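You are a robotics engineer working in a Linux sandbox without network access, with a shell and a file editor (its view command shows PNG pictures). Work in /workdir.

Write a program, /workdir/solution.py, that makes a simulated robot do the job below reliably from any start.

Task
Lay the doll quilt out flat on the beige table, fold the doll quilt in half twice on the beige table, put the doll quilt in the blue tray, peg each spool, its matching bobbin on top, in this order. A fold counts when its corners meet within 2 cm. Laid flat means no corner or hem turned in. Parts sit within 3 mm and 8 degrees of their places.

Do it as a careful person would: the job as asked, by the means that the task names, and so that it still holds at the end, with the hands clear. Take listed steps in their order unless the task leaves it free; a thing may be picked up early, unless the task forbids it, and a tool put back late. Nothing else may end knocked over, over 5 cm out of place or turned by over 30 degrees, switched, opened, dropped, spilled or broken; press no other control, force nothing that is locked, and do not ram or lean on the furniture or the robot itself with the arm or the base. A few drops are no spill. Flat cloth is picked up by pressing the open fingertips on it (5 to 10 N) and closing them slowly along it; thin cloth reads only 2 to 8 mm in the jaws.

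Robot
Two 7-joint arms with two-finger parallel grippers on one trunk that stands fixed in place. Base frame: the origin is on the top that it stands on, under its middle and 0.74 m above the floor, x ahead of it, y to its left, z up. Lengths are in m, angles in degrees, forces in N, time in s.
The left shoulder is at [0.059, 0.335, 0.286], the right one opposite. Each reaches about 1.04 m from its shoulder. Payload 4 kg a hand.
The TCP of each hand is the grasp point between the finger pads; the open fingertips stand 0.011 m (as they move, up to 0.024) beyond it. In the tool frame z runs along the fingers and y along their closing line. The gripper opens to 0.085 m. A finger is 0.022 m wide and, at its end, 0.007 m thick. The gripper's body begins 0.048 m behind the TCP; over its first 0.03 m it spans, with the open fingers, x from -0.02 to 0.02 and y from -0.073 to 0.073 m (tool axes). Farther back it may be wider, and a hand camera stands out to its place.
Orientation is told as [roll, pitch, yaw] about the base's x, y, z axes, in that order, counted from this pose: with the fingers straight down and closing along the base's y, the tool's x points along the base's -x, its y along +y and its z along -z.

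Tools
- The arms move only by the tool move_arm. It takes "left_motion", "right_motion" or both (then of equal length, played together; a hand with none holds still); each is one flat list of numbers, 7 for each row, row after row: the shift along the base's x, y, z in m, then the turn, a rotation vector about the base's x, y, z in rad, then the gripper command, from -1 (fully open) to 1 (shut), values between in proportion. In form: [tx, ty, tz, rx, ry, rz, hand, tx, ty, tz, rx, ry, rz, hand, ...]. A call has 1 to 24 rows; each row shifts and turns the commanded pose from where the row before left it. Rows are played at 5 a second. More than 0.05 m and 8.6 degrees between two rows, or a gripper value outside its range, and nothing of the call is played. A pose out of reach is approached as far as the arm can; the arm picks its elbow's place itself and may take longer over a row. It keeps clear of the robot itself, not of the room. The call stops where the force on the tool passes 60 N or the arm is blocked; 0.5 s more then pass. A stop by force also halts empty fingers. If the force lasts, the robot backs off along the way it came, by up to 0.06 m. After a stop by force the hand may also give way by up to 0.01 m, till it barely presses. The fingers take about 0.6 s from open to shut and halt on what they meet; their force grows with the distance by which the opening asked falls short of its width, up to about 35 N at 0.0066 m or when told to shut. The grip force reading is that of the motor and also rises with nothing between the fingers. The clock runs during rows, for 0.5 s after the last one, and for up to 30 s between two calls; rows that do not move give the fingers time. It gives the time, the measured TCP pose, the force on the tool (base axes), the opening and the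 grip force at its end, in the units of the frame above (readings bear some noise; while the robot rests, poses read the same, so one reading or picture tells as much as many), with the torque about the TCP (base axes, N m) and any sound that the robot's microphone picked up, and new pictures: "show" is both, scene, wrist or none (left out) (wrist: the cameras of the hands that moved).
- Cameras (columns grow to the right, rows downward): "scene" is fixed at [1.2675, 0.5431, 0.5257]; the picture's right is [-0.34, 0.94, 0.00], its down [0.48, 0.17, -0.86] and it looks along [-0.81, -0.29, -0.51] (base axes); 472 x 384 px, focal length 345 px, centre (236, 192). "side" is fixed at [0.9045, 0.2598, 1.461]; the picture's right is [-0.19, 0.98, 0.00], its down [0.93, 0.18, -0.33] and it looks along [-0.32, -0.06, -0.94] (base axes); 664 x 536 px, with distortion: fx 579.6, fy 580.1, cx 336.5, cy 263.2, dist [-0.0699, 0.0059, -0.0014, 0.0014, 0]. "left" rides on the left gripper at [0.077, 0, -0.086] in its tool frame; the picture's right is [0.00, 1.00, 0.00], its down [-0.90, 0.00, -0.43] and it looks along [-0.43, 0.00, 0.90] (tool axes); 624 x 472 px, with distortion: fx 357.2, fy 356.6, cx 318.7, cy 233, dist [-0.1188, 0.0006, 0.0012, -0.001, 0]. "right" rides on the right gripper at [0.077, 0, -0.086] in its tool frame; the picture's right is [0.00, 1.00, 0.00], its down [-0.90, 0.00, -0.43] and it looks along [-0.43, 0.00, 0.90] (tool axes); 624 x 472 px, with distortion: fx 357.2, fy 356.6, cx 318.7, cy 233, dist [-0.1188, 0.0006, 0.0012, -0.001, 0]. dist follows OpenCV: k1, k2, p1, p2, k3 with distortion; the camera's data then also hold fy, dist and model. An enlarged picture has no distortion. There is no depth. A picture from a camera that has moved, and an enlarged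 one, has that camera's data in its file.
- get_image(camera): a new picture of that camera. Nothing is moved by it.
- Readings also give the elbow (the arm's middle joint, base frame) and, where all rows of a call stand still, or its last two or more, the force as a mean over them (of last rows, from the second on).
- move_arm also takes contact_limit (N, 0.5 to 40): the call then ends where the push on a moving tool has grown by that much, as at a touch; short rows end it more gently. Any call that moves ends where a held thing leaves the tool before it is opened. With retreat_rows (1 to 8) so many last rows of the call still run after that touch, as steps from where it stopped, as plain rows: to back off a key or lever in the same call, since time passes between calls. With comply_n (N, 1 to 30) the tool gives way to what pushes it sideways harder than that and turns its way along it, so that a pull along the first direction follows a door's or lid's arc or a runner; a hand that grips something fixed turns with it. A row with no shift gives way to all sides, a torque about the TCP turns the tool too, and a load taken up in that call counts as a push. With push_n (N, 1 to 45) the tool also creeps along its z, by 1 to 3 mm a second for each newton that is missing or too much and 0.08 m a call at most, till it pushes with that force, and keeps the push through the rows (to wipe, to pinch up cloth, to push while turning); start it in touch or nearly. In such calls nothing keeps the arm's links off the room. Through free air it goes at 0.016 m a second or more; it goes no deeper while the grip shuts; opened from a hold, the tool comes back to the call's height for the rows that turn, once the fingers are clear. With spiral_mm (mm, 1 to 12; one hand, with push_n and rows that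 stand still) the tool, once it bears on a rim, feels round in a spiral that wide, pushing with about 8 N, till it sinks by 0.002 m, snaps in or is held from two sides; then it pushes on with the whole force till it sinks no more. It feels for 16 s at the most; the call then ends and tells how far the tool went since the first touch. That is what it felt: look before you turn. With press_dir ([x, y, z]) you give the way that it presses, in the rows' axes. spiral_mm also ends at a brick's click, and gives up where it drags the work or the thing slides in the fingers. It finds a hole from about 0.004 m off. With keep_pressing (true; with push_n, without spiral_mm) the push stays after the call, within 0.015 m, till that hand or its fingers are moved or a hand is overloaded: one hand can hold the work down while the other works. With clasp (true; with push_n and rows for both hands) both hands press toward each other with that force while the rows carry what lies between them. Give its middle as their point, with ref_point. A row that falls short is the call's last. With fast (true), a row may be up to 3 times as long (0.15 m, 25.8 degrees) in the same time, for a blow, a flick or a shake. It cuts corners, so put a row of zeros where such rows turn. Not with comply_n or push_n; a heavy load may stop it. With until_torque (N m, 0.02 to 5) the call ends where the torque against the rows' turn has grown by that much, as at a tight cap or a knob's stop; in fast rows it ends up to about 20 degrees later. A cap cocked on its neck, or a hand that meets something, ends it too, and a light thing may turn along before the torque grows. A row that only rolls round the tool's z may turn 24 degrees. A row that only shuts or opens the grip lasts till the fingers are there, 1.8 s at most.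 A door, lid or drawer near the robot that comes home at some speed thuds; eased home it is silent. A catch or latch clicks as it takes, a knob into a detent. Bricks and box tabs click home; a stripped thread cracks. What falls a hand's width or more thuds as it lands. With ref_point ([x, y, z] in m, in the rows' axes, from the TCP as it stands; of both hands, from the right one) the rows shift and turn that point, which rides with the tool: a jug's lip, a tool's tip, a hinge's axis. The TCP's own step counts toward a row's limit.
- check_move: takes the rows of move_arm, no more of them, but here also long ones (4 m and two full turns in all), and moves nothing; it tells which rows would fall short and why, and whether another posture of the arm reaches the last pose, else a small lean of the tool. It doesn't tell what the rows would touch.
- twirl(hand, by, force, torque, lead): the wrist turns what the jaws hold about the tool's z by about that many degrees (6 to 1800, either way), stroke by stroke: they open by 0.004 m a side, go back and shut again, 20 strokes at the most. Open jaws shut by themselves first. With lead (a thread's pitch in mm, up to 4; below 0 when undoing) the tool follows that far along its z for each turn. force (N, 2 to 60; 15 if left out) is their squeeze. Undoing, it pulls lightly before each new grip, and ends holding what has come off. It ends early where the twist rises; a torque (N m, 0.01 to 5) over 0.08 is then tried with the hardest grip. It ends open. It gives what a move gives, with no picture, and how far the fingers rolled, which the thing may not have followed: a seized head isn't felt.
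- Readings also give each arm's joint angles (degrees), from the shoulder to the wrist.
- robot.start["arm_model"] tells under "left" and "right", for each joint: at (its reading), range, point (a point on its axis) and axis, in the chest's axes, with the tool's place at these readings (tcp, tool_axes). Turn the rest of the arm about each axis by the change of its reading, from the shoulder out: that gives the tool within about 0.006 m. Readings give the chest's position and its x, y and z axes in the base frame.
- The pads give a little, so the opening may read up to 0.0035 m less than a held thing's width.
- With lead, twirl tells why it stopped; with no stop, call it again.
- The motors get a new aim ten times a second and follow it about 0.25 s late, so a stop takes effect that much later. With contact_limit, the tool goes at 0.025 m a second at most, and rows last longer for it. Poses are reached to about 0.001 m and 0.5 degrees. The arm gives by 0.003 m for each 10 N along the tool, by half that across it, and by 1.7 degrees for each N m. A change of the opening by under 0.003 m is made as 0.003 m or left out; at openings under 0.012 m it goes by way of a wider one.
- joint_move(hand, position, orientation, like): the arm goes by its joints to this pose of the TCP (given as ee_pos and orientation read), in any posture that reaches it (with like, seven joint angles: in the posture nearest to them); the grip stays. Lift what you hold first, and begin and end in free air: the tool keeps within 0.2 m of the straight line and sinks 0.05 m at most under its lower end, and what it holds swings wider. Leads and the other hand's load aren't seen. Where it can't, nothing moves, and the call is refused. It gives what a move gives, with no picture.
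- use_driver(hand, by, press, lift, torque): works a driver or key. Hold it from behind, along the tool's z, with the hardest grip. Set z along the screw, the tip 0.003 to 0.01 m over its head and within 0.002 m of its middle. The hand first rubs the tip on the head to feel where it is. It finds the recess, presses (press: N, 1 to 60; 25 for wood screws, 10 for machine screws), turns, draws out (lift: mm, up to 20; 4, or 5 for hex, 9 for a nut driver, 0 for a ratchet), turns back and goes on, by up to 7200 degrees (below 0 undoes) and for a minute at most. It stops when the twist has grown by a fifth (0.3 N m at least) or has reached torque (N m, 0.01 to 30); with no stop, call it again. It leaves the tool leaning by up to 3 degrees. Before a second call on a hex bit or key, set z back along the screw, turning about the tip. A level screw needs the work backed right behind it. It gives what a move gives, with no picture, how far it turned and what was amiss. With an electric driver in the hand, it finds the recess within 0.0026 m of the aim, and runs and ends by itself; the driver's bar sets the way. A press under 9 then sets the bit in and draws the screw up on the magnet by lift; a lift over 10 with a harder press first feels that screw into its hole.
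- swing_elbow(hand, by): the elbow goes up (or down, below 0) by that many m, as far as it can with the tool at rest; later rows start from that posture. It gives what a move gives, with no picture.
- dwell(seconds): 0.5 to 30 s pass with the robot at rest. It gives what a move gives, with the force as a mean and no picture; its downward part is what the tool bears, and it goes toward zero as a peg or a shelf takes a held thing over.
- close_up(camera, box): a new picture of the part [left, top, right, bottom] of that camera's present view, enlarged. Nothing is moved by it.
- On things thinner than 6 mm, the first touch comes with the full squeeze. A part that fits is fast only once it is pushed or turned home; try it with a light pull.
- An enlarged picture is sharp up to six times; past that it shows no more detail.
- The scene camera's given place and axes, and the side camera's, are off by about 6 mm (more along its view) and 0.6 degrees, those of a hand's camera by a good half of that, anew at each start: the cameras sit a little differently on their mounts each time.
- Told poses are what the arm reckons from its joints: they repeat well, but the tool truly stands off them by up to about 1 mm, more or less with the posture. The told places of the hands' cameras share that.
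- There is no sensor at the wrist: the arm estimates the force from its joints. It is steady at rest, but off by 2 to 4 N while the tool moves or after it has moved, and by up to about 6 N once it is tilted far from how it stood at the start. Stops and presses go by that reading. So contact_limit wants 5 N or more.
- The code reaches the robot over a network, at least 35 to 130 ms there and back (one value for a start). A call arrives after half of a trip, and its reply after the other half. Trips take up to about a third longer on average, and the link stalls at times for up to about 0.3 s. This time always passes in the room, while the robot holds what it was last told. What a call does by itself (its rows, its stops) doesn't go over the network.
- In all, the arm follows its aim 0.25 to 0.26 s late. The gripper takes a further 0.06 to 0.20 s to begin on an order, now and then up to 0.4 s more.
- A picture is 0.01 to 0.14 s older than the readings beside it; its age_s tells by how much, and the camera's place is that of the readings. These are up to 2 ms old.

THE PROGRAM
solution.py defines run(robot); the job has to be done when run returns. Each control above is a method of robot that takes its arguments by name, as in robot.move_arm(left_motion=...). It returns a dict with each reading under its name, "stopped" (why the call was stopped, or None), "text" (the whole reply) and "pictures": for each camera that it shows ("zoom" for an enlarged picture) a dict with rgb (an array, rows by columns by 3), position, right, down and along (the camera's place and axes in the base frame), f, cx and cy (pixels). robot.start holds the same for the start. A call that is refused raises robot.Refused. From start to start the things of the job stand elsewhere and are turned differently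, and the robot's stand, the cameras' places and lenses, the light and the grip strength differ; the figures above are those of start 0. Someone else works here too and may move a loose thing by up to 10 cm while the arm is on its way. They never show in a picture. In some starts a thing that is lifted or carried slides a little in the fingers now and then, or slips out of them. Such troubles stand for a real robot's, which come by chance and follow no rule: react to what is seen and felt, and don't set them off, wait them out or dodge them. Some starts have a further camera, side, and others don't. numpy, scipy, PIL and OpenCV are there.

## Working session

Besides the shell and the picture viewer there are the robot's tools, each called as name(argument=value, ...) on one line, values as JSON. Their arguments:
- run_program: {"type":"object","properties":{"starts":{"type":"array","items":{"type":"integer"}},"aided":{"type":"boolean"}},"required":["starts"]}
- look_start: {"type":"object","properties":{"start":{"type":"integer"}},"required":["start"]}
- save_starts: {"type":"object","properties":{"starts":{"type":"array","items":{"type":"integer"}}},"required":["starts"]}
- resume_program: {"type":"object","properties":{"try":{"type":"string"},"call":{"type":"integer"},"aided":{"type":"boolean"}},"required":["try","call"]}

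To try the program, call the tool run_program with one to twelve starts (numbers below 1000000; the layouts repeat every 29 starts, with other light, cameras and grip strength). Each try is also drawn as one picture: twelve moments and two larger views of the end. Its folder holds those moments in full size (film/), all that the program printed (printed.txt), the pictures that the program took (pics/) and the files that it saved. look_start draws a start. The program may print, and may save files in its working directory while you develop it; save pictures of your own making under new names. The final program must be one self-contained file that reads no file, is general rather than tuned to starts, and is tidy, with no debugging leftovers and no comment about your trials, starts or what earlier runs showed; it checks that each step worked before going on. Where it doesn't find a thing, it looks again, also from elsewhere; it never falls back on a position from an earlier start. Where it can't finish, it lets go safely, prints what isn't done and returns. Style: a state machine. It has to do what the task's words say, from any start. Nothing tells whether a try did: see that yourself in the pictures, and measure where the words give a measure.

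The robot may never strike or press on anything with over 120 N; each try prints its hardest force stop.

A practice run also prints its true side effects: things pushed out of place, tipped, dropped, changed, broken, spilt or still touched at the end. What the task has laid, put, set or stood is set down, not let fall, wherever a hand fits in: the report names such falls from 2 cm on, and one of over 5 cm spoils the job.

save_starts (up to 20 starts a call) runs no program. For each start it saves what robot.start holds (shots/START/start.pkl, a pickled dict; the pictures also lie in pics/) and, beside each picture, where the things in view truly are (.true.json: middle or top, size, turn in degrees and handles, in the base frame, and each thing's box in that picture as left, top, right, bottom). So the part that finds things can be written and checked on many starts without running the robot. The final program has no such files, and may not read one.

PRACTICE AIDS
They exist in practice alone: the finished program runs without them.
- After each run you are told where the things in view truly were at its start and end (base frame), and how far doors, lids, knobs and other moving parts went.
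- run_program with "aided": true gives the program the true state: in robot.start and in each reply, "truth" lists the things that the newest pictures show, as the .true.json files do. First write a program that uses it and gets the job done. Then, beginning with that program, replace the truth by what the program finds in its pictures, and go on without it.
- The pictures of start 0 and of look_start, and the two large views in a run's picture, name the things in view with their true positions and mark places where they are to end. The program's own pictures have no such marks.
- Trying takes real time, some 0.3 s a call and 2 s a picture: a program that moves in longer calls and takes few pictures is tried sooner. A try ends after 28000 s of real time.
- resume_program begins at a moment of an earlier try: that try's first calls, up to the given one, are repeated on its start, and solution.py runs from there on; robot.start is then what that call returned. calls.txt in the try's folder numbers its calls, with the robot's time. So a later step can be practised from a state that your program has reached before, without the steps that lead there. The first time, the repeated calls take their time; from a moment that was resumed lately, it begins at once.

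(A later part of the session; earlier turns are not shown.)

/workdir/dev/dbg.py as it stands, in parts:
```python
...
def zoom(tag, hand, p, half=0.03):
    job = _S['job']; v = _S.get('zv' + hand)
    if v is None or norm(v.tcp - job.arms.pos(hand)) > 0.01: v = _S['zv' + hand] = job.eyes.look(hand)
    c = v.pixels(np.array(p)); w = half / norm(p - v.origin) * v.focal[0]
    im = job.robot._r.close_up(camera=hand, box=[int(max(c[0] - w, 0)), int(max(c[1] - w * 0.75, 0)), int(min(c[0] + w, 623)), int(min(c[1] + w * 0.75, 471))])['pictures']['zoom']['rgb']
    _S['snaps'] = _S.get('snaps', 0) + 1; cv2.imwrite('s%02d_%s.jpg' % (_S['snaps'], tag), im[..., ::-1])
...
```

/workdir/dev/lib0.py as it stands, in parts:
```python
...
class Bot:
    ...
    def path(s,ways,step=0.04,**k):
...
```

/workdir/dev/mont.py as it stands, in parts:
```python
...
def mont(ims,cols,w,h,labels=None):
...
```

run_program(starts=[41,42,43,44,45,46,47,48,49,50,51,52], aided=true)

```text
start 41: the program ran to its end; ended at 568 s after 296 calls; force stops 0; side effects: none; picture: runs/075_start41/film.png
truly, at the start (base frame, m): doll quilt middle [0.541, 0.455, 0.018], its own corners [[0.588, 0.464, 0.001], [0.579, 0.374, 0.001], [0.405, 0.494, 0.001], [0.566, 0.604, 0.001]], 26% lying open; beige table top [0.172, 0.082, 0.0], turned 45.0 degrees; basket top [0.211, -0.12, 0.004], turned 29.0 degrees; peg stand middle [0.692, 0.341, 0.042], turned 56.0 degrees; teal quilting spool middle [0.718, 0.194, 0.03], turned -154.0 degrees; teal bobbin middle [0.899, 0.252, 0.006], turned -33.0 degrees; orange quilting spool middle [0.779, 0.289, 0.03], turned 45.0 degrees; orange bobbin middle [0.787, 0.221, 0.014], turned 45.0 degrees; blue tray middle [0.211, -0.12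, 0.02], turned 29.0 degrees
truly, at the end (base frame, m): doll quilt middle [0.391, 0.197, 0.003], its own corners [[0.414, 0.394, 0.001], [0.199, 0.194, 0.036], [0.441, 0.012, 0.007], [0.617, 0.213, 0.002]], 80% lying open; beige table top [0.172, 0.082, 0.0], turned 45.0 degrees; basket top [0.211, -0.12, 0.004], turned 29.0 degrees; peg stand middle [0.692, 0.341, 0.042], turned 56.0 degrees; teal quilting spool middle [0.718, 0.194, 0.03], turned -154.0 degrees; teal bobbin middle [0.899, 0.252, 0.006], turned -33.0 degrees; orange quilting spool middle [0.779, 0.289, 0.03], turned 45.0 degrees; orange bobbin middle [0.787, 0.221, 0.014], turned 45.0 degrees; blue tray middle [0.211, -0.12, 0.02], turned 29.0 degrees
Not done: lay the quilt out flat; fold the quilt in half; fold the quilt in half again; put the quilt in the tray; see that the quilt lies folded in the tray; peg the spools and bobbins; see that the spools and bobbins sit on their pegs

start 42: the program ran to its end; ended at 513 s after 284 calls; force stops 0; side effects: none; picture: runs/075_start42/film.png
truly, at the start (base frame, m): doll quilt middle [0.503, 0.514, 0.017], its own corners [[0.537, 0.526, 0.001], [0.531, 0.442, 0.001], [0.372, 0.6, 0.001], [0.54, 0.656, 0.001]], 28% lying open; beige table top [0.172, 0.082, 0.0], turned 45.0 degrees; basket top [0.206, -0.147, 0.004], turned 24.0 degrees; peg stand middle [0.668, 0.347, 0.042], turned 54.0 degrees; teal quilting spool middle [0.77, 0.444, 0.022], turned -152.0 degrees; teal bobbin middle [0.769, 0.169, 0.014], turned 176.0 degrees; orange quilting spool middle [0.779, 0.284, 0.03], turned 45.0 degrees; orange bobbin middle [0.787, 0.217, 0.014], turned 45.0 degrees; blue tray middle [0.206, -0.147, 0.02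], turned 24.0 degrees
truly, at the end (base frame, m): doll quilt middle [0.217, -0.135, 0.007], its own corners [[0.109, -0.1, 0.006], [0.114, -0.099, 0.005], [0.114, -0.089, 0.007], [0.112, -0.091, 0.007]], 27% lying open; beige table top [0.172, 0.082, 0.0], turned 45.0 degrees; basket top [0.206, -0.147, 0.004], turned 24.0 degrees; peg stand middle [0.668, 0.347, 0.042], turned 54.0 degrees; teal quilting spool middle [0.77, 0.444, 0.022], turned -152.0 degrees; teal bobbin middle [0.769, 0.169, 0.014], turned 176.0 degrees; orange quilting spool middle [0.779, 0.284, 0.03], turned 45.0 degrees; orange bobbin middle [0.787, 0.217, 0.014], turned 45.0 degrees; blue tray middle [0.206, -0.147, 0.02], turned 24.0 degrees

start 43: the program ran to its end; ended at 359 s after 189 calls; force stops 0; side effects: none; picture: runs/075_start43/film.png
truly, at the start (base frame, m): doll quilt middle [0.559, 0.443, 0.014], its own corners [[0.596, 0.449, 0.005], [0.581, 0.383, 0.0], [0.456, 0.534, 0.002], [0.597, 0.6, 0.002]], 33% lying open; beige table top [0.172, 0.082, 0.0], turned 45.0 degrees; basket top [0.21, -0.179, 0.004], turned 38.0 degrees; peg stand middle [0.679, 0.375, 0.042], turned 44.0 degrees; teal quilting spool middle [0.794, 0.43, 0.022], turned -116.0 degrees; teal bobbin middle [0.518, 0.189, 0.006], turned 177.0 degrees; orange quilting spool middle [0.782, 0.286, 0.03], turned 41.0 degrees; orange bobbin middle [0.786, 0.218, 0.014], turned 41.0 degrees; blue tray middle [0.21, -0.179, 0.02], turned 38.0 degrees
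truly, at the end (base frame, m): doll quilt middle [0.211, -0.163, 0.012], its own corners [[0.104, -0.147, 0.006], [0.104, -0.146, 0.007], [0.107, -0.138, 0.007], [0.107, -0.152, 0.005]], 24% lying open; beige table top [0.172, 0.082, 0.0], turned 45.0 degrees; basket top [0.21, -0.179, 0.004], turned 38.0 degrees; peg stand middle [0.679, 0.375, 0.042], turned 44.0 degrees; teal quilting spool middle [0.794, 0.43, 0.022], turned -116.0 degrees; teal bobbin middle [0.72, 0.22, 0.014], turned -176.0 degrees; orange quilting spool middle [0.782, 0.286, 0.03], turned 41.0 degrees; orange bobbin middle [0.786, 0.218, 0.014], turned 41.0 degrees; blue tray middle [0.21, -0.179, 0.02], turned 38.0 degrees
lay the quilt out flat: the left hand has no cloth

start 44: the program ran to its end; ended at 678 s after 335 calls; force stops 0; side effects: none; picture: runs/075_start44/film.png
truly, at the start (base frame, m): doll quilt middle [0.578, 0.502, 0.02], its own corners [[0.608, 0.521, 0.002], [0.643, 0.465, 0.001], [0.44, 0.515, 0.001], [0.516, 0.639, 0.001]], 25% lying open; beige table top [0.172, 0.082, 0.0], turned 45.0 degrees; basket top [0.184, -0.154, 0.004], turned 44.0 degrees; peg stand middle [0.693, 0.372, 0.042], turned 47.0 degrees; teal quilting spool middle [0.735, 0.264, 0.03], turned -43.0 degrees; teal bobbin middle [0.672, 0.091, 0.006], turned -157.0 degrees; orange quilting spool middle [0.789, 0.29, 0.03], turned 49.0 degrees; orange bobbin middle [0.802, 0.223, 0.014], turned 49.0 degrees; blue tray middle [0.184, -0.154, 0.02], turned 44.0 degrees
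truly, at the end (base frame, m): doll quilt middle [0.528, 0.138, 0.009], its own corners [[0.399, -0.015, 0.018], [0.603, 0.138, 0.001], [0.562, 0.292, 0.001], [0.411, 0.22, 0.001]], 42% lying open; beige table top [0.172, 0.082, 0.0], turned 45.0 degrees; basket top [0.184, -0.154, 0.004], turned 44.0 degrees; peg stand middle [0.693, 0.372, 0.042], turned 47.0 degrees; teal quilting spool middle [0.735, 0.264, 0.03], turned -43.0 degrees; teal bobbin middle [0.54, 0.399, 0.006], turned -129.0 degrees; orange quilting spool middle [0.789, 0.29, 0.03], turned 49.0 degrees; orange bobbin middle [0.802, 0.223, 0.014], turned 49.0 degrees; blue tray middle [0.184, -0.154, 0.02], turned 44.0 degrees
Not done: lay the quilt out flat; fold the quilt in half; fold the quilt in half again; put the quilt in the tray; see that the quilt lies folded in the tray; peg the spools and bobbins; see that the spools and bobbins sit on their pegs

start 45: the program ran to its end; ended at 380 s after 197 calls; force stops 0; side effects: none; picture: runs/075_start45/film.png
truly, at the start (base frame, m): doll quilt middle [0.526, 0.501, 0.019], its own corners [[0.588, 0.483, 0.001], [0.531, 0.417, 0.001], [0.411, 0.535, 0.001], [0.577, 0.657, 0.002]], 28% lying open; beige table top [0.172, 0.082, 0.0], turned 45.0 degrees; basket top [0.217, -0.188, 0.004], turned 62.0 degrees; peg stand middle [0.675, 0.341, 0.042], turned 30.0 degrees; teal quilting spool middle [0.908, 0.259, 0.022], turned -46.0 degrees; teal bobbin middle [0.707, 0.24, 0.014], turned 112.0 degrees; orange quilting spool middle [0.779, 0.289, 0.03], turned 45.0 degrees; orange bobbin middle [0.787, 0.221, 0.014], turned 45.0 degrees; blue tray middle [0.217, -0.188, 0.02], turned 62.0 degrees
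truly, at the end (base frame, m): doll quilt middle [0.22, -0.15, 0.015], its own corners [[0.1, -0.185, 0.008], [0.109, -0.189, 0.007], [0.12, -0.166, 0.009], [0.207, -0.081, 0.022]], 24% lying open; beige table top [0.172, 0.082, 0.0], turned 45.0 degrees; basket top [0.217, -0.188, 0.004], turned 62.0 degrees; peg stand middle [0.675, 0.341, 0.042], turned 30.0 degrees; teal quilting spool middle [0.908, 0.259, 0.022], turned -46.0 degrees; teal bobbin middle [0.707, 0.24, 0.014], turned 112.0 degrees; orange quilting spool middle [0.779, 0.289, 0.03], turned 45.0 degrees; orange bobbin middle [0.787, 0.221, 0.014], turned 45.0 degrees; blue tray middle [0.217, -0.188, 0.02], turned 62.0 degrees

start 46: the program ran to its end; ended at 566 s after 297 calls; force stops 1, the hardest at 66 N; side effects: none; picture: runs/075_start46/film.png
truly, at the start (base frame, m): doll quilt middle [0.531, 0.441, 0.021], its own corners [[0.564, 0.469, 0.008], [0.583, 0.39, 0.001], [0.405, 0.432, 0.001], [0.477, 0.582, 0.002]], 27% lying open; beige table top [0.172, 0.082, 0.0], turned 45.0 degrees; basket top [0.28, -0.155, 0.004], turned 55.0 degrees; peg stand middle [0.651, 0.338, 0.042], turned 48.0 degrees; teal quilting spool middle [0.759, 0.405, 0.022], turned 143.0 degrees; teal bobbin middle [0.883, 0.343, 0.006], turned -127.0 degrees; orange quilting spool middle [0.779, 0.289, 0.03], turned 45.0 degrees; orange bobbin middle [0.787, 0.221, 0.014], turned 45.0 degrees; blue tray middle [0.28, -0.155, 0.02], turned 55.0 degrees
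truly, at the end (base frame, m): doll quilt middle [0.27, -0.135, 0.016], its own corners [[0.173, -0.167, 0.017], [0.187, -0.159, 0.015], [0.171, -0.149, 0.005], [0.17, -0.165, 0.005]], 22% lying open; beige table top [0.172, 0.082, 0.0], turned 45.0 degrees; basket top [0.276, -0.146, 0.004], turned 55.0 degrees; peg stand middle [0.651, 0.338, 0.042], turned 48.0 degrees; teal quilting spool middle [0.759, 0.405, 0.022], turned 143.0 degrees; teal bobbin middle [0.883, 0.343, 0.006], turned -127.0 degrees; orange quilting spool middle [0.779, 0.289, 0.03], turned 45.0 degrees; orange bobbin middle [0.787, 0.221, 0.014], turned 45.0 degrees; blue tray middle [0.276, -0.146, 0.02], turned 55.0 degrees
lay the quilt out flat: stopped in row 6 (right hand): the force on the tool passed its limit at 66 N (the readings are from after the stop); the commanded pose is now the measured one

start 47: the program ran to its end; ended at 321 s after 165 calls; force stops 0; side effects: none; picture: runs/075_start47/film.png
truly, at the start (base frame, m): doll quilt middle [0.553, 0.446, 0.021], its own corners [[0.593, 0.469, 0.001], [0.584, 0.377, 0.001], [0.448, 0.509, 0.003], [0.599, 0.592, 0.002]], 29% lying open; beige table top [0.172, 0.082, 0.0], turned 45.0 degrees; basket top [0.236, -0.192, 0.004], turned 39.0 degrees; peg stand middle [0.682, 0.361, 0.042], turned 35.0 degrees; teal quilting spool middle [0.782, 0.363, 0.013], turned -161.0 degrees; teal bobbin middle [0.755, 0.162, 0.014], turned -110.0 degrees; orange quilting spool middle [0.782, 0.283, 0.03], turned 40.0 degrees; orange bobbin middle [0.784, 0.215, 0.014], turned 40.0 degrees; blue tray middle [0.236, -0.192, 0.02], turned 39.0 degrees
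truly, at the end (base frame, m): doll quilt middle [0.239, -0.172, 0.016], its own corners [[0.129, -0.187, 0.007], [0.143, -0.169, 0.005], [0.151, -0.125, 0.006], [0.14, -0.134, 0.005]], 22% lying open; beige table top [0.172, 0.082, 0.0], turned 45.0 degrees; basket top [0.236, -0.192, 0.004], turned 39.0 degrees; peg stand middle [0.682, 0.361, 0.042], turned 35.0 degrees; teal quilting spool middle [0.782, 0.363, 0.013], turned -161.0 degrees; teal bobbin middle [0.755, 0.162, 0.014], turned -110.0 degrees; orange quilting spool middle [0.782, 0.283, 0.03], turned 40.0 degrees; orange bobbin middle [0.784, 0.215, 0.014], turned 40.0 degrees; blue tray middle [0.236, -0.192, 0.02], turned 39.0 degrees
lay the quilt out flat: the left hand has no cloth

start 48: the program ran to its end; ended at 610 s after 295 calls; force stops 0; side effects: none; picture: runs/075_start48/film.png
truly, at the start (base frame, m): doll quilt middle [0.564, 0.483, 0.022], its own corners [[0.585, 0.515, 0.008], [0.611, 0.437, 0.001], [0.432, 0.476, 0.001], [0.515, 0.624, 0.002]], 28% lying open; beige table top [0.172, 0.082, 0.0], turned 45.0 degrees; basket top [0.238, -0.158, 0.004], turned 69.0 degrees; peg stand middle [0.709, 0.351, 0.042], turned 44.0 degrees; teal quilting spool middle [0.756, 0.195, 0.03], turned -47.0 degrees; teal bobbin middle [0.713, 0.258, 0.014], turned 24.0 degrees; orange quilting spool middle [0.792, 0.298, 0.03], turned 46.0 degrees; orange bobbin middle [0.802, 0.23, 0.014], turned 46.0 degrees; blue tray middle [0.238, -0.158, 0.02], turned 69.0 degrees
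truly, at the end (base frame, m): doll quilt middle [0.433, 0.158, 0.001], its own corners [[0.669, 0.154, 0.001], [0.441, -0.06, 0.001], [0.197, 0.162, 0.001], [0.437, 0.385, 0.011]], 97% lying open; beige table top [0.172, 0.082, 0.0], turned 45.0 degrees; basket top [0.238, -0.158, 0.004], turned 69.0 degrees; peg stand middle [0.709, 0.351, 0.042], turned 44.0 degrees; teal quilting spool middle [0.756, 0.195, 0.03], turned -47.0 degrees; teal bobbin middle [0.713, 0.258, 0.014], turned 24.0 degrees; orange quilting spool middle [0.792, 0.298, 0.03], turned 46.0 degrees; orange bobbin middle [0.802, 0.23, 0.014], turned 46.0 degrees; blue tray middle [0.238, -0.158, 0.02], turned 69.0 degrees
Not done: lay the quilt out flat; fold the quilt in half; fold the quilt in half again; put the quilt in the tray; see that the quilt lies folded in the tray; peg the spools and bobbins; see that the spools and bobbins sit on their pegs

start 49: the program ran to its end; ended at 536 s after 274 calls; force stops 0; side effects: none; picture: runs/075_start49/film.png
truly, at the start (base frame, m): doll quilt middle [0.526, 0.493, 0.018], its own corners [[0.582, 0.489, 0.001], [0.545, 0.416, 0.001], [0.432, 0.588, 0.001], [0.579, 0.635, 0.001]], 25% lying open; beige table top [0.172, 0.082, 0.0], turned 45.0 degrees; basket top [0.212, -0.129, 0.004], turned 48.0 degrees; peg stand middle [0.69, 0.338, 0.042], turned 44.0 degrees; teal quilting spool middle [0.903, 0.335, 0.022], turned 125.0 degrees; teal bobbin middle [0.667, 0.422, 0.006], turned 155.0 degrees; orange quilting spool middle [0.779, 0.289, 0.03], turned 45.0 degrees; orange bobbin middle [0.787, 0.221, 0.014], turned 45.0 degrees; blue tray middle [0.212, -0.129, 0.02], turned 48.0 degrees
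truly, at the end (base frame, m): doll quilt middle [0.219, -0.118, 0.007], its own corners [[0.105, -0.12, 0.012], [0.112, -0.119, 0.011], [0.108, -0.115, 0.006], [0.108, -0.125, 0.01]], 26% lying open; beige table top [0.172, 0.082, 0.0], turned 45.0 degrees; basket top [0.212, -0.129, 0.004], turned 48.0 degrees; peg stand middle [0.69, 0.338, 0.042], turned 44.0 degrees; teal quilting spool middle [0.903, 0.335, 0.022], turned 125.0 degrees; teal bobbin middle [0.667, 0.422, 0.006], turned 155.0 degrees; orange quilting spool middle [0.779, 0.289, 0.03], turned 45.0 degrees; orange bobbin middle [0.787, 0.221, 0.014], turned 45.0 degrees; blue tray middle [0.212, -0.129, 0.02], turned 48.0 degrees

start 50: the program ran to its end; ended at 627 s after 322 calls; force stops 0; side effects: none; picture: runs/075_start50/film.png
truly, at the start (base frame, m): doll quilt middle [0.564, 0.502, 0.02], its own corners [[0.619, 0.502, 0.001], [0.565, 0.43, 0.001], [0.47, 0.591, 0.001], [0.628, 0.642, 0.001]], 28% lying open; beige table top [0.172, 0.082, 0.0], turned 45.0 degrees; basket top [0.276, -0.148, 0.004], turned 61.0 degrees; peg stand middle [0.671, 0.341, 0.042], turned 23.0 degrees; teal quilting spool middle [0.779, 0.136, 0.022], turned 115.0 degrees; teal bobbin middle [0.603, 0.099, 0.006], turned 50.0 degrees; orange quilting spool middle [0.779, 0.289, 0.03], turned 45.0 degrees; orange bobbin middle [0.787, 0.221, 0.014], turned 45.0 degrees; blue tray middle [0.276, -0.148, 0.02], turned 61.0 degrees
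truly, at the end (base frame, m): doll quilt middle [0.39, 0.224, 0.002], its own corners [[0.386, -0.008, 0.008], [0.614, 0.217, 0.016], [0.392, 0.459, 0.007], [0.155, 0.223, 0.005]], 98% lying open; beige table top [0.172, 0.082, 0.0], turned 45.0 degrees; basket top [0.276, -0.148, 0.004], turned 61.0 degrees; peg stand middle [0.671, 0.341, 0.042], turned 23.0 degrees; teal quilting spool middle [0.731, 0.24, 0.03], turned 152.0 degrees; teal bobbin middle [0.7, 0.46, 0.006], turned 84.0 degrees; orange quilting spool middle [0.779, 0.289, 0.03], turned 45.0 degrees; orange bobbin middle [0.787, 0.221, 0.014], turned 45.0 degrees; blue tray middle [0.276, -0.148, 0.02], turned 61.0 degrees
Not done: lay the quilt out flat; fold the quilt in half; fold the quilt in half again; put the quilt in the tray; see that the quilt lies folded in the tray; peg the spools and bobbins; see that the spools and bobbins sit on their pegs

start 51: the program ran to its end; ended at 416 s after 229 calls; force stops 0; side effects: none; picture: runs/075_start51/film.png
truly, at the start (base frame, m): doll quilt middle [0.495, 0.497, 0.022], its own corners [[0.529, 0.504, 0.004], [0.545, 0.433, 0.001], [0.391, 0.511, 0.001], [0.484, 0.652, 0.002]], 28% lying open; beige table top [0.172, 0.082, 0.0], turned 45.0 degrees; basket top [0.238, -0.179, 0.004], turned 26.0 degrees; peg stand middle [0.641, 0.331, 0.042], turned 66.0 degrees; teal quilting spool middle [0.898, 0.31, 0.022], turned -141.0 degrees; teal bobbin middle [0.729, 0.249, 0.014], turned 34.0 degrees; orange quilting spool middle [0.779, 0.289, 0.03], turned 45.0 degrees; orange bobbin middle [0.787, 0.221, 0.014], turned 45.0 degrees; blue tray middle [0.238, -0.179, 0.02], turned 26.0 degrees
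truly, at the end (base frame, m): doll quilt middle [0.243, -0.161, 0.014], its own corners [[0.121, -0.132, 0.005], [0.174, -0.134, 0.007], [0.155, -0.12, 0.007], [0.15, -0.13, 0.005]], 26% lying open; beige table top [0.172, 0.082, 0.0], turned 45.0 degrees; basket top [0.238, -0.179, 0.004], turned 26.0 degrees; peg stand middle [0.641, 0.331, 0.042], turned 66.0 degrees; teal quilting spool middle [0.898, 0.31, 0.022], turned -141.0 degrees; teal bobbin middle [0.729, 0.249, 0.014], turned 34.0 degrees; orange quilting spool middle [0.779, 0.289, 0.03], turned 45.0 degrees; orange bobbin middle [0.787, 0.221, 0.014], turned 45.0 degrees; blue tray middle [0.238, -0.179, 0.02], turned 26.0 degrees

start 52: the program ran to its end; ended at 610 s after 297 calls; force stops 0; side effects: none; picture: runs/075_start52/film.png
truly, at the start (base frame, m): doll quilt middle [0.528, 0.452, 0.019], its own corners [[0.562, 0.46, 0.001], [0.578, 0.383, 0.001], [0.394, 0.448, 0.001], [0.484, 0.609, 0.001]], 31% lying open; beige table top [0.172, 0.082, 0.0], turned 45.0 degrees; basket top [0.254, -0.142, 0.004], turned 28.0 degrees; peg stand middle [0.678, 0.351, 0.042], turned 36.0 degrees; teal quilting spool middle [0.473, 0.231, 0.022], turned -85.0 degrees; teal bobbin middle [0.759, 0.156, 0.01], turned 28.0 degrees; orange quilting spool middle [0.789, 0.306, 0.03], turned 41.0 degrees; orange bobbin middle [0.793, 0.238, 0.014], turned 41.0 degrees; blue tray middle [0.254, -0.142, 0.02], turned 28.0 degrees
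truly, at the end (base frame, m): doll quilt middle [0.464, 0.158, 0.002], its own corners [[0.458, -0.078, 0.002], [0.235, 0.164, 0.006], [0.462, 0.384, 0.001], [0.692, 0.156, 0.012]], 95% lying open; beige table top [0.172, 0.082, 0.0], turned 45.0 degrees; basket top [0.254, -0.142, 0.004], turned 28.0 degrees; peg stand middle [0.678, 0.351, 0.042], turned 36.0 degrees; teal quilting spool middle [0.721, 0.25, 0.03], turned -79.0 degrees; teal bobbin middle [0.759, 0.156, 0.01], turned 28.0 degrees; orange quilting spool middle [0.789, 0.306, 0.03], turned 41.0 degrees; orange bobbin middle [0.793, 0.238, 0.014], turned 41.0 degrees; blue tray middle [0.254, -0.142, 0.02], turned 28.0 degrees
Not done: lay the quilt out flat; fold the quilt in half; fold the quilt in half again; put the quilt in the tray; see that the quilt lies folded in the tray; peg the spools and bobbins; see that the spools and bobbins sit on their pegs
```

```bash
cd /workdir; dev/fl.sh 075 | cut -c1-700; grep -h SWING runs/075_*/log.txt | cut -c1-250 | head
```

```text
075_start41: SURVEY@0 CLEAR@7 .25 D .26 L(.285,0.57) .31 L(.395,0.23) .45 L(.32,1.0) .39 L(.311,1.0) .36 D .27 L(.307,0.31) .50 L(.279,1.0) .71 L(.289,1.0) .73 L(.28,1.0) .79 S .87 L(.3,1.0) .74 S .75 L(.274,0.93) .83 S .88 L(.3,1.0) .74 L(.28,1.0) 568.3 END real 1715 calls 296
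075_start42: SURVEY@0 CLEAR@7 .27 D .29 L(.326,0.84) .41 L(.394,0.84) .32 L(.265,0.78) .71 L(.299,0.98) .76 S .96 W .96 L(.331,1.0) .80 L(.312,1.0) .79 S .80 L(.329,1.0) .84 S .98F I .98F FOLD_ONCE@230 FOLD_TWICE@240 .49 [170x337 6] STOW@260 .25 [174x171 19] CHECK_TRAY@280 .26 [175x179 12] PEG@284 510.9 END real 1510 calls 284
075_start43: SURVEY@0 CLEAR@7 .31 D .39 L(.286,0.59) <the left hand has no cloth> .38 L(.281,0.59) .60 L(.295,1.0) .85 S .95F I .96F FOLD_ONCE@128 FOLD_TWICE@138 .47 [168x334 5] STOW@160 .24 [171x168 10] CHECK_TRAY@185 .24 [174x167 14] PEG@189 358.1 END real 890 calls 189
075_start44: SURVEY@0 CLEAR@7 .23 D .32 L(.249,0.78) .31 L(.255,0.59) .28 L(.265,0.78) .27 L(.275,0.77) .22 D .33 L(.293,0.96) .36 L(.306,0.86) .40 L(.304,0.87) .37 D .27 L(.254,0.17) .31 L(.386,0.01) .25 L(.267,0.64) SWING .38 L(.289,1.0) .34 D .33 L(.326,0.14) .29 L(.239,0.96) SWING 677.5 END real 2482 calls 335
075_start45: SURVEY@0 CLEAR@7 .26 D .36 L(.271,0.32) .39 L(.339,0.03) .51 L(.311,0.89) .72 L(.327,1.0) .81 S .97F I .97F FOLD_ONCE@141 FOLD_TWICE@151 .46 [167x332 21] STOW@173 .24 [172x168 156] CHECK_TRAY@193 .24 [181x173 150] PEG@197 378.3 END real 1087 calls 197
075_start46: SURVEY@0 CLEAR@7 .26 D .25 D .19 D SWING .32 L(.276,0.66) .27 L(.262,0.13) .24 D .33 L(.314,0.92) .32 L(.372,0.86) <stopped in row 6 (right hand): the force on the tool passed > .41 L(.308,1.0) .83 S .94 I .94 S .95F I .95F FOLD_ONCE@243 FOLD_TWICE@253 .49 [168x343 12] STOW@273 .24 [168x170 20] CHECK_TRAY@293 .22 [186x169 22] PEG@297 564.8 END real 1718 calls 297
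075_start47: SURVEY@0 CLEAR@6 SWING .29 D <the left hand has no cloth> .28 D .37 L(.247,0.32) .53 L(.323,1.0) .78 S .97F I .97F FOLD_ONCE@110 FOLD_TWICE@119 .48 [168x336 13] STOW@141 .26 [183x175 33] CHECK_TRAY@161 .23 [194x167 66] PEG@165 320.1 END real 882 calls 165
075_start48: SURVEY@0 CLEAR@7 .26 D .27 D .34 L(.324,0.1) .43 L(.294,1.0) SWING .38 L(.3,1.0) .33 L(.317,0.72) .36 D .31 L(.344,0.12) .40 L(.306,0.91) .40 D .33 L(.346,0.06) .40 L(.304,1.0) .40 L(.297,1.0) .35 D .38 L(.251,0.2) .55 L(.325,1.0) .90 S 610.0 END real 1903 calls 295
075_start49: SURVEY@0 CLEAR@6 SWING .24 D .35 L(.292,0.1) .32 L(.306,0.14) .32 D .24 D SWING .35 L(.227,0.59) .28 L(.302,0.04) .43 L(.324,1.0) .78 S .80 L(.331,1.0) .84 S .97F I .96F FOLD_ONCE@217 FOLD_TWICE@227 .49 [168x341 23] STOW@249 .25 [169x169 12] CHECK_TRAY@270 .26 [175x173 11] PEG@274 535.1 END real 1599 calls 274
075_start50: SURVEY@0 CLEAR@7 .26 D .22 D .19 D .28 L(.23,0.02) .27 L(.232,0.0) .18 D .28 L(.279,0.38) .34 L(.312,0.15) .38 D .48 L(.286,1.0) .62 L(.285,0.92) .78 S .89 S .91 L(.328,0.95) .83 S .97 W .97F I 627.3 END real 1766 calls 322
075_start51: SURVEY@0 CLEAR@7 .27 D .28 D .40 L(.282,0.11) .55 L(.307,1.0) .89 S .94 W .94 I .94 S .96F I .96F FOLD_ONCE@175 FOLD_TWICE@185 .48 [169x338 28] STOW@205 .25 [171x172 41] CHECK_TRAY@225 .25 [198x169 53] PEG@229 414.7 END real 1099 calls 229
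075_start52: SURVEY@0 SWING CLEAR@13 .30 D .34 D .29 L(.243,0.0) .27 L(.283,0.0) .36 D .24 L(.27,0.61) .25 L(.304,0.73) .24 L(.289,0.76) .23 L(.303,1.0) .26 D .23 D .24 D .23 D .38 L(.246,0.96) .76 S .92 S .92 S 609.6 END real 1925 calls 297
 495.4 SWING [51.1, 1.9, -32.4, 110.5, 20.6, 85.2, -133.5] [51.1, 1.9, -32.4, 110.5, 20.6, 85.2, -133.5] [0.     0.     0.0001] [0.071, 0.3259, 0.7058] [0.071, 0.3259, 0.7058]
 642.5 SWING [47.7, -3.0, -33.5, 116.9, 22.5, 84.4, -131.8] [47.6, -2.9, -33.3, 116.8, 22.2, 84.3, -131.4] [-0.0003 -0.0001 -0.0008] [0.0481, 0.353, 0.706] [0.0481, 0.353, 0.706]
 108.6 SWING [-41.2, 13.6, -32.1, 62.1, 7.8, 105.0, 12.0] [-41.0, 13.6, -32.1, 62.0, 7.9, 105.1, 11.8] [ 0.0005 -0.0003  0.0002] [0.128, 0.398, 0.6961] [0.1281, 0.397, 0.6961]
  17.0 SWING [26.6, -1.8, -33.6, 107.3, -1.4, 52.9, 2.0] [26.5, -1.7, -33.5, 107.2, -1.6, 52.9, 2.1] [ 0.0008  0.0002 -0.0001] [0.048, 0.3431, 0.7061] [0.048, 0.3431, 0.7061]
 136.0 SWING [46.2, -1.6, -34.2, 114.5, 21.9, 83.9, -130.9] [46.0, -1.5, -33.9, 114.4, 21.8, 83.8, -130.4] [ 0.0004  0.0001 -0.0002] [0.054, 0.345, 0.7059] [0.054, 0.345, 0.7059]
  17.0 SWING [26.0, -1.7, -33.9, 107.5, -1.4, 52.4, 1.9] [26.0, -1.7, -34.0, 107.6, -1.3, 52.4, 1.8] [-0.0002 -0.0002 -0.0001] [0.0481, 0.343, 0.7063] [0.0481, 0.343, 0.7063]
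 185.7 SWING [-40.3, 12.8, -30.6, 62.4, 6.3, 105.1, 12.1] [-40.2, 12.6, -30.5, 62.8, 6.4, 104.8, 12.0] [ 0.     -0.0004 -0.0004] [0.1251, 0.393, 0.697] [0.1231, 0.3921, 0.6971]
  17.3 SWING [25.3, -1.7, -34.3, 107.6, -2.0, 52.5, 2.5] [25.2, -1.6, -34.2, 107.4, -2.1, 52.6, 2.6] [ 0.0011 -0.0006  0.0006] [0.049, 0.343, 0.7059] [0.0488, 0.342, 0.706]
```

```bash
cd /workdir && for s in 45 47 51 46 49 42; do echo "--- $s"; awk '/== FOLD_ONCE/{p=1} p' runs/075_start$s/log.txt | grep -E "==|quilt area|swung|open |out |MISHAP|TURN|shut|released|slid|carried|closed" | sed 's/gaps .0.08[0-9]*, //; s/ open 0\.[0-9]* top/ top/; s/real.*//; s/flat.*hem//' | cut -c1-170; done | head -120; python3 - <<'E'
import glob,re,sys,cv2
sys.path.insert(0,'/workdir/dev'); from mont import mont
ims=[];lab=[]
for s in (45,47,51,46,49,42,43):
    d='/workdir/runs/075_start%d/'%s
    q=sorted(glob.glob(d+'q*.jpg'))[-4:]; z=sorted(glob.glob(d+'v*zoom.png'))[-4:]
    for f in (q[0],q[1],z[0],z[1],q[2],z[2],q[3],z[3]):
        im=cv2.imread(f); ims.append(im[110:-110,110:-110] if f in q[2:] else im); lab.append('%d %s'%(s,f.split('/')[-1][:4]))
cv2.imwrite('/tmp/m.png',mont(ims,8,240,240,lab))
E
```

```text
--- 45
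 250.9 == FOLD_ONCE  
 259.7    touch gaps [0.0499, 0.0504] R [415.0, -290.0] 22 Q [(588, 27, 1), (253, 25, 6), (248, -303, 1), (579, -309, 1)] open 1.00 top 0.007 pair 335 all 474
 267.3    closed gaps [0.0023, 0.0048] R [417.0, -290.0] 25 Q [(569, 23, 1), (283, 20, 5), (275, -312, 1), (556, -312, 1)] top 0.024 pair 286 all 446
 273.9    carried gaps [0.0021, 0.0021] R [228.0, -416.0] 30 Q [(381, -112, 1), (373, -110, 1), (357, -445, 4), (348, -424, 2)] top 0.026 pair 23 all 335
 277.6    released gaps [0.0504, 0.0504] R [228.0, -428.0] 200 Q [(377, -112, 1), (369, -110, 1), (371, -441, 4), (361, -422, 3)] top 0.033 pair 21 all 330
 277.6 == FOLD_TWICE  
 292.2 quilt area 0.465  0.68 Q [(377, -112, 1), (369, -110, 1), (371, -441, 4), (361, -422, 3)] top 0.033 pair 21 all 330
 304.7    touch 0.0851] R [299.0, -360.0] 12 Q [(377, -112, 1), (369, -110, 1), (372, -441, 5), (363, -422, 3)] top 0.029 pair 21 all 331
 306.7    slid 0.0851] R [300.0, -422.0] 12 Q [(380, -170, 1), (373, -168, 1), (374, -501, -6), (365, -484, 0)] top 0.028 pair 21 all 333
 311.7    under 0.0851] R [327.0, -466.0] 9 Q [(380, -170, 1), (373, -168, 1), (374, -500, -10), (367, -487, -3)] top 0.028 pair 16 all 332
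 317.3    shut 0.0016] R [326.0, -492.0] 29 Q [(380, -170, 1), (373, -168, 1), (373, -496, 18), (367, -479, 10)] top 0.030 pair 20 all 328
 317.3 TURN far [ 0.3753 -0.1672] near [ 0.3782 -0.4951] goal [ 0.3235 -0.1849]
 322.7    swung 0.0016] R [323.0, -167.0] 35 Q [(380, -170, 1), (373, -168, 1), (371, -170, 27), (357, -317, 18)] top 0.032 pair 148 all 151
 323.9    open 0.0255] R [324.0, -177.0] 44 Q [(380, -170, 1), (373, -168, 1), (374, -177, 8), (356, -323, 14)] top 0.031 pair 147 all 156
 325.9    out 0.0255] R [323.0, -137.0] 114 Q [(380, -170, 1), (373, -168, 1), (375, -179, 4), (356, -323, 14)] top 0.031 pair 146 all 156
 325.9 == STOW  
 331.9 quilt area 0.248  0.52 Q [(380, -170, 1), (373, -168, 1), (375, -179, 4), (356, -323, 14)] top 0.031 pair 146 all 156
 340.6    touch 0.0851] R [297.0, -253.0] 13 Q [(380, -170, 1), (373, -168, 1), (378, -178, 3), (356, -317, 17)] top 0.022 pair 142 all 151
 344.4    slid 0.0856] R [294.0, -420.0] 13 Q [(378, -337, 1), (371, -334, 1), (375, -346, 5), (354, -485, 16)] top 0.022 pair 141 all 152
 349.8    under 0.0851] R [309.0, -466.0] 10 Q [(378, -337, 1), (371, -335, 1), (373, -346, 4), (353, -490, 14)] top 0.024 pair 145 all 156
 355.4    shut 0.0037] R [310.0, -491.0] 31 Q [(377, -337, 1), (371, -335, 1), (374, -356, 5), (350, -489, 28)] top 0.036 pair 137 all 157
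 358.2    swung 0.0032] R [310.0, -348.0] 245 Q [(377, -356, 68), (368, -366, 71), (375, -342, 100), (350, -349, 239)] top 0.249 pair 141 all 173
 362.0    swung 0.0032] R [-110.0, -308.0] 236 Q [(-109, -260, 59), (-101, -275, 61), (-127, -256, 97), (-124, -276, 231)] top 0.240 pair 135 all 173
 365.6    swung 0.0032] R [93.0, -246.0] 56 Q [(-60, -203, 7), (-56, -211, 7), (-30, -202, 10), (80, -214, 51)] top 0.061 pair 118 all 147
 366.9    open 0.0265] R [79.0, -250.0] 61 Q [(-60, -202, 8), (-56, -210, 7), (-31, -201, 9), (71, -209, 44)] top 0.062 pair 109 all 137
 368.7    out 0.0265] R [118.0, -238.0] 131 Q [(-60, -202, 8), (-57, -211, 7), (-33, -202, 9), (89, -204, 22)] top 0.052 pair 122 all 150
 368.7 == CHECK_TRAY  
 378.3 quilt area 0.242  0.52 Q [(-60, -202, 8), (-57, -211, 7), (-33, -202, 9), (89, -204, 22)] top 0.052 pair 122 all 150
 378.3 == PEG  
 378.3 END 
--- 47
 197.0 == FOLD_ONCE  
 205.5    touch gaps [0.0504, 0.0504] R [442.0, -363.0] 22 Q [(615, -49, 1), (286, -41, 1), (276, -377, 2), (610, -375, 1)] top 0.006 pair 334 all 471
 210.1    closed gaps [0.002, 0.002] R [444.0, -362.0] 25 Q [(596, -45, 2), (303, -53, 1), (319, -390, 2), (595, -377, 1)] top 0.019 pair 293 all 443
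 216.3    carried gaps [0.002, 0.002] R [229.0, -417.0] 30 Q [(380, -103, 4), (378, -107, 1), (364, -445, 1), (373, -436, 1)] top 0.023 pair 13 all 342
 219.6    released gaps [0.0496, 0.0504] R [229.0, -429.0] 200 Q [(379, -103, 4), (377, -107, 1), (378, -436, 1), (386, -426, 1)] top 0.019 pair 13 all 332
 219.6 == FOLD_TWICE  
 235.9 quilt area 0.488  0.66 Q [(379, -103, 4), (377, -107, 1), (378, -436, 1), (386, -426, 1)] top 0.019 pair 13 all 332
 249.0    touch 0.0852] R [305.0, -361.0] 12 Q [(379, -103, 4), (377, -107, 1), (378, -436, 1), (386, -426, 1)] top 0.018 pair 13 all 332
 251.0    slid 0.0852] R [305.0, -421.0] 12 Q [(366, -153, 4), (364, -156, 1), (380, -487, -11), (390, -483, 0)] top 0.018 pair 15 all 335
 255.9    under 0.0852] R [328.0, -466.0] 9 Q [(366, -153, 4), (364, -156, 1), (380, -487, -11), (390, -482, 0)] top 0.019 pair 16 all 335
 261.5    shut 0.002] R [327.0, -492.0] 29 Q [(366, -153, 4), (364, -156, 1), (379, -488, 16), (390, -480, 10)] top 0.022 pair 14 all 336
 261.5 TURN far [ 0.3838 -0.1603] near [ 0.385  -0.4943] goal [ 0.3262 -0.1776]
 267.6    swung 0.002] R [325.0, -162.0] 35 Q [(364, -151, 3), (365, -156, 1), (377, -169, 26), (387, -170, 11)] top 0.029 pair 18 all 32
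 269.5    open 0.026] R [326.0, -169.0] 44 Q [(364, -149, 3), (365, -156, 1), (378, -168, 19), (387, -170, 10)] top 0.028 pair 13 all 32
 271.5    out 0.026] R [327.0, -129.0] 114 Q [(363, -148, 3), (365, -156, 1), (378, -165, 5), (387, -170, 2)] top 0.022 pair 11 all 33
 271.5 == STOW  
 276.6 quilt area 0.261  0.54 Q [(363, -148, 3), (365, -156, 1), (378, -165, 5), (387, -170, 2)] top 0.022 pair 11 all 33
 284.1    touch 0.0852] R [296.0, -248.0] 13 Q [(363, -147, 3), (365, -156, 1), (378, -165, 5), (387, -170, 2)] top 0.022 pair 11 all 33
 287.9    slid 0.0852] R [308.0, -423.0] 13 Q [(375, -322, 4), (376, -330, 1), (390, -339, 5), (400, -344, 2)] top 0.019 pair 12 all 33
 292.8    under 0.0848] R [331.0, -466.0] 11 Q [(375, -322, 4), (376, -330, 1), (390, -340, 5), (400, -344, 2)] top 0.019 pair 11 all 33
 298.9    shut 0.0036] R [331.0, -491.0] 29 Q [(375, -323, 4), (377, -332, 1), (402, -356, 3), (400, -346, 2)] top 0.030 pair 9 all 42
 301.7    swung 0.0028] R [331.0, -348.0] 247 Q [(374, -339, 59), (366, -378, 77), (408, -333, 109), (405, -332, 96)] top 0.249 pair 44 all 70
 305.3    swung 0.0028] R [-100.0, -268.0] 235 Q [(-133, -218, 53), (-104, -218, 70), (-127, -185, 106), (-129, -188, 91)] top 0.236 pair 34 all 62
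 308.9    swung 0.0028] R [112.0, -290.0] 57 Q [(-42, -224, 7), (-18, -221, 5), (18, -196, 6), (4, -194, 5)] top 0.058 pair 24 all 66
 310.1    open 0.0256] R [99.0, -290.0] 61 Q [(-41, -223, 7), (-18, -221, 5), (18, -195, 6), (4, -194, 5)] top 0.060 pair 23 all 66
 311.9    out 0.0256] R [139.0, -293.0] 131 Q [(-41, -223, 7), (-18, -221, 5), (18, -195, 6), (4, -194, 5)] top 0.051 pair 23 all 66
 311.9 == CHECK_TRAY  
 320.1 quilt area 0.233  0.57 Q [(-41, -223, 7), (-18, -221, 5), (18, -195, 6), (4, -194, 5)] top 0.051 pair 23 all 66
 320.1 == PEG  
 320.1 END 
--- 51
 299.5 == FOLD_ONCE  
 308.1    touch gaps [0.0504, 0.0504] R [395.0, -289.0] 23 Q [(573, 24, 1), (548, -291, 21), (229, -307, 1), (240, 25, 1)] top 0.021 pair 332 all 477
 315.7    closed gaps [0.0023, 0.0023] R [396.0, -289.0] 25 Q [(552, 28, 1), (532, -291, 21), (249, -311, 1), (260, 22, 1)] top 0.021 pair 292 all 455
 322.4    carried gaps [0.0023, 0.0023] R [248.0, -415.0] 31 Q [(400, -99, 1), (389, -419, 22), (397, -439, 4), (386, -105, 1)] top 0.027 pair 28 all 340
 326.7    released gaps [0.05, 0.0504] R [248.0, -429.0] 199 Q [(400, -99, 1), (389, -419, 22), (397, -439, 4), (386, -105, 1)] top 0.022 pair 28 all 340
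 326.7 == FOLD_TWICE  
 335.9 quilt area 0.481  0.68 Q [(400, -99, 1), (389, -419, 22), (397, -439, 4), (386, -105, 1)] top 0.022 pair 28 all 340
 344.8    touch 0.0851] R [319.0, -360.0] 13 Q [(400, -99, 1), (389, -419, 22), (397, -440, 4), (386, -105, 1)] top 0.022 pair 29 all 341
 346.7    slid 0.0851] R [319.0, -421.0] 12 Q [(409, -159, 1), (388, -479, 22), (397, -499, -1), (396, -163, 1)] top 0.022 pair 32 all 340
 351.7    under 0.0851] R [339.0, -466.0] 9 Q [(409, -159, 1), (388, -479, 22), (397, -499, -2), (396, -163, 1)] top 0.022 pair 33 all 340
 357.2    shut 0.002] R [339.0, -491.0] 30 Q [(409, -159, 1), (389, -471, 29), (396, -491, 20), (396, -163, 1)] top 0.029 pair 23 all 332
 357.2 TURN far [ 0.4013 -0.1649] near [ 0.3991 -0.4959] goal [ 0.3409 -0.1819]
 362.4    swung 0.002] R [341.0, -165.0] 34 Q [(407, -153, 1), (375, -189, 3), (398, -166, 24), (397, -161, 1)] top 0.029 pair 38 all 47
 363.5    open 0.0259] R [341.0, -173.0] 45 Q [(407, -153, 1), (377, -185, 3), (397, -168, 19), (397, -161, 1)] top 0.030 pair 31 all 43
 365.6    out 0.0259] R [342.0, -134.0] 115 Q [(407, -153, 1), (380, -185, 3), (401, -168, 12), (397, -161, 1)] top 0.020 pair 29 all 41
 365.6 == STOW  
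 370.6 quilt area 0.252  0.53 Q [(407, -153, 1), (380, -185, 3), (401, -168, 12), (397, -161, 1)] top 0.020 pair 29 all 41
 378.2    touch 0.0851] R [322.0, -248.0] 14 Q [(407, -153, 1), (380, -184, 3), (401, -168, 12), (397, -161, 1)] top 0.020 pair 28 all 40
 382.0    slid 0.0851] R [322.0, -421.0] 13 Q [(407, -325, 1), (380, -356, 3), (400, -339, 12), (397, -332, 1)] top 0.019 pair 28 all 41
 387.9    under 0.0851] R [339.0, -466.0] 10 Q [(407, -325, 1), (380, -356, 3), (400, -339, 12), (397, -332, 1)] top 0.020 pair 28 all 41
 394.1    shut 0.0059] R [340.0, -491.0] 30 Q [(406, -325, 1), (385, -363, 3), (404, -349, 3), (397, -333, 1)] top 0.036 pair 24 all 44
 396.9    swung 0.0023] R [340.0, -348.0] 246 Q [(391, -361, 48), (372, -352, 98), (399, -338, 88), (386, -365, 74)] top 0.242 pair 32 all 54
 400.2    swung 0.0023] R [-78.0, -231.0] 236 Q [(-80, -176, 42), (-93, -192, 95), (-94, -166, 85), (-79, -181, 66)] top 0.232 pair 27 all 57
 403.9    swung 0.0023] R [124.0, -300.0] 56 Q [(-8, -180, 5), (29, -218, 7), (25, -194, 7), (13, -199, 5)] top 0.053 pair 29 all 54
 405.1    open 0.0265] R [112.0, -297.0] 62 Q [(-8, -180, 5), (28, -218, 7), (25, -194, 7), (13, -199, 5)] top 0.056 pair 29 all 53
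 406.8    out 0.0265] R [149.0, -310.0] 132 Q [(-8, -179, 5), (28, -218, 7), (25, -194, 7), (14, -198, 5)] top 0.051 pair 29 all 53
 406.8 == CHECK_TRAY  
 414.7 quilt area 0.256  0.58 Q [(-8, -179, 5), (28, -218, 7), (25, -194, 7), (14, -198, 5)] top 0.051 pair 29 all 53
 414.7 == PEG  
 414.7 END 
--- 46
 448.8 == FOLD_ONCE  
 456.3    touch gaps [0.0499, 0.0503] R [443.0, -331.0] 22 Q [(605, -346, 1), (280, -342, 8), (264, -18, 5), (593, -14, 3)] top 0.008 pair 328 all 472
 463.9    closed gaps [0.002, 0.0039] R [444.0, -331.0] 26 Q [(590, -348, 1), (303, -346, 8), (285, -18, 3), (575, -16, 2)] top 0.025 pair 290 all 449
 470.5    carried gaps [0.002, 0.002] R [277.0, -416.0] 29 Q [(426, -437, 1), (426, -427, 1), (420, -95, 1), (427, -105, 2)] top 0.024 pair 12 all 342
 474.7    released gaps [0.0507, 0.0499] R [277.0, -428.0] 199 Q [(426, -437, 1), (426, -427, 1), (421, -95, 1), (428, -105, 2)] top 0.016 pair 12 all 342
 474.7 == FOLD_TWICE  
 485.3 quilt area 0.493  0.67 Q [(426, -437, 1), (426, -427, 1), (421, -95, 1), (428, -105, 2)] top 0.016 pair 12 all 342
 493.5    touch 0.085] R [348.0, -360.0] 13 Q [(426, -437, 1), (426, -427, 1), (421, -95, 1), (428, -105, 2)] top 0.016 pair 12 all 342
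 495.5    slid 0.0854] R [349.0, -421.0] 12 Q [(426, -490, -14), (425, -482, -11), (427, -156, 1), (433, -165, 2)] top 0.016 pair 11 all 335
 500.3    under 0.0846] R [368.0, -467.0] 11 Q [(426, -489, -14), (424, -482, -12), (427, -156, 1), (433, -165, 2)] top 0.016 pair 11 all 334
 506.5    shut 0.002] R [368.0, -491.0] 30 Q [(423, -496, 16), (418, -489, 3), (427, -156, 1), (433, -167, 2)] top 0.028 pair 16 all 341
 506.5 TURN far [ 0.4298 -0.1576] near [ 0.4298 -0.4979] goal [ 0.369  -0.1772]
 511.7    swung 0.002] R [369.0, -160.0] 35 Q [(426, -161, 20), (421, -178, 28), (428, -155, 1), (433, -161, 4)] top 0.031 pair 19 all 36
 512.8    open 0.0261] R [369.0, -170.0] 44 Q [(424, -161, 19), (421, -173, 18), (428, -155, 1), (433, -161, 5)] top 0.030 pair 13 all 26
 514.8    out 0.0261] R [370.0, -129.0] 115 Q [(422, -155, 12), (421, -169, 13), (428, -155, 1), (433, -161, 3)] top 0.027 pair 14 all 20
 514.8 == STOW  
 520.7 quilt area 0.247  0.53 Q [(422, -155, 12), (421, -169, 13), (428, -155, 1), (433, -161, 3)] top 0.027 pair 14 all 20
 528.7    touch 0.085] R [351.0, -245.0] 14 Q [(422, -155, 12), (421, -169, 13), (428, -155, 1), (433, -161, 3)] top 0.025 pair 14 all 20
 532.4    slid 0.085] R [356.0, -422.0] 14 Q [(427, -331, 12), (425, -346, 14), (433, -331, 1), (438, -337, 3)] top 0.025 pair 15 all 21
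 537.4    under 0.085] R [377.0, -466.0] 10 Q [(427, -331, 12), (426, -345, 14), (433, -331, 1), (438, -337, 3)] top 0.026 pair 14 all 20
 543.6    shut 0.0101] R [374.0, -493.0] 30 Q [(427, -331, 12), (426, -345, 14), (433, -332, 1), (438, -337, 3)] top 0.031 pair 14 all 20
 546.4    swung 0.0027] R [376.0, -349.0] 246 Q [(417, -327, 66), (416, -319, 86), (429, -359, 72), (423, -338, 64)] top 0.243 pair 23 all 44
 550.1    swung 0.0027] R [-42.0, -305.0] 236 Q [(-103, -277, 65), (-105, -278, 86), (-62, -270, 62), (-93, -271, 60)] top 0.233 pair 30 all 50
 553.6    swung 0.0027] R [166.0, -268.0] 56 Q [(5, -243, 17), (20, -246, 15), (15, -227, 5), (3, -239, 5)] top 0.053 pair 17 all 22
 554.8    open 0.0261] R [154.0, -271.0] 61 Q [(5, -241, 17), (19, -245, 15), (16, -226, 5), (3, -238, 5)] top 0.056 pair 17 all 22
 556.5    out 0.0261] R [193.0, -262.0] 132 Q [(4, -240, 17), (20, -245, 15), (16, -226, 5), (4, -237, 5)] top 0.054 pair 16 all 22
```

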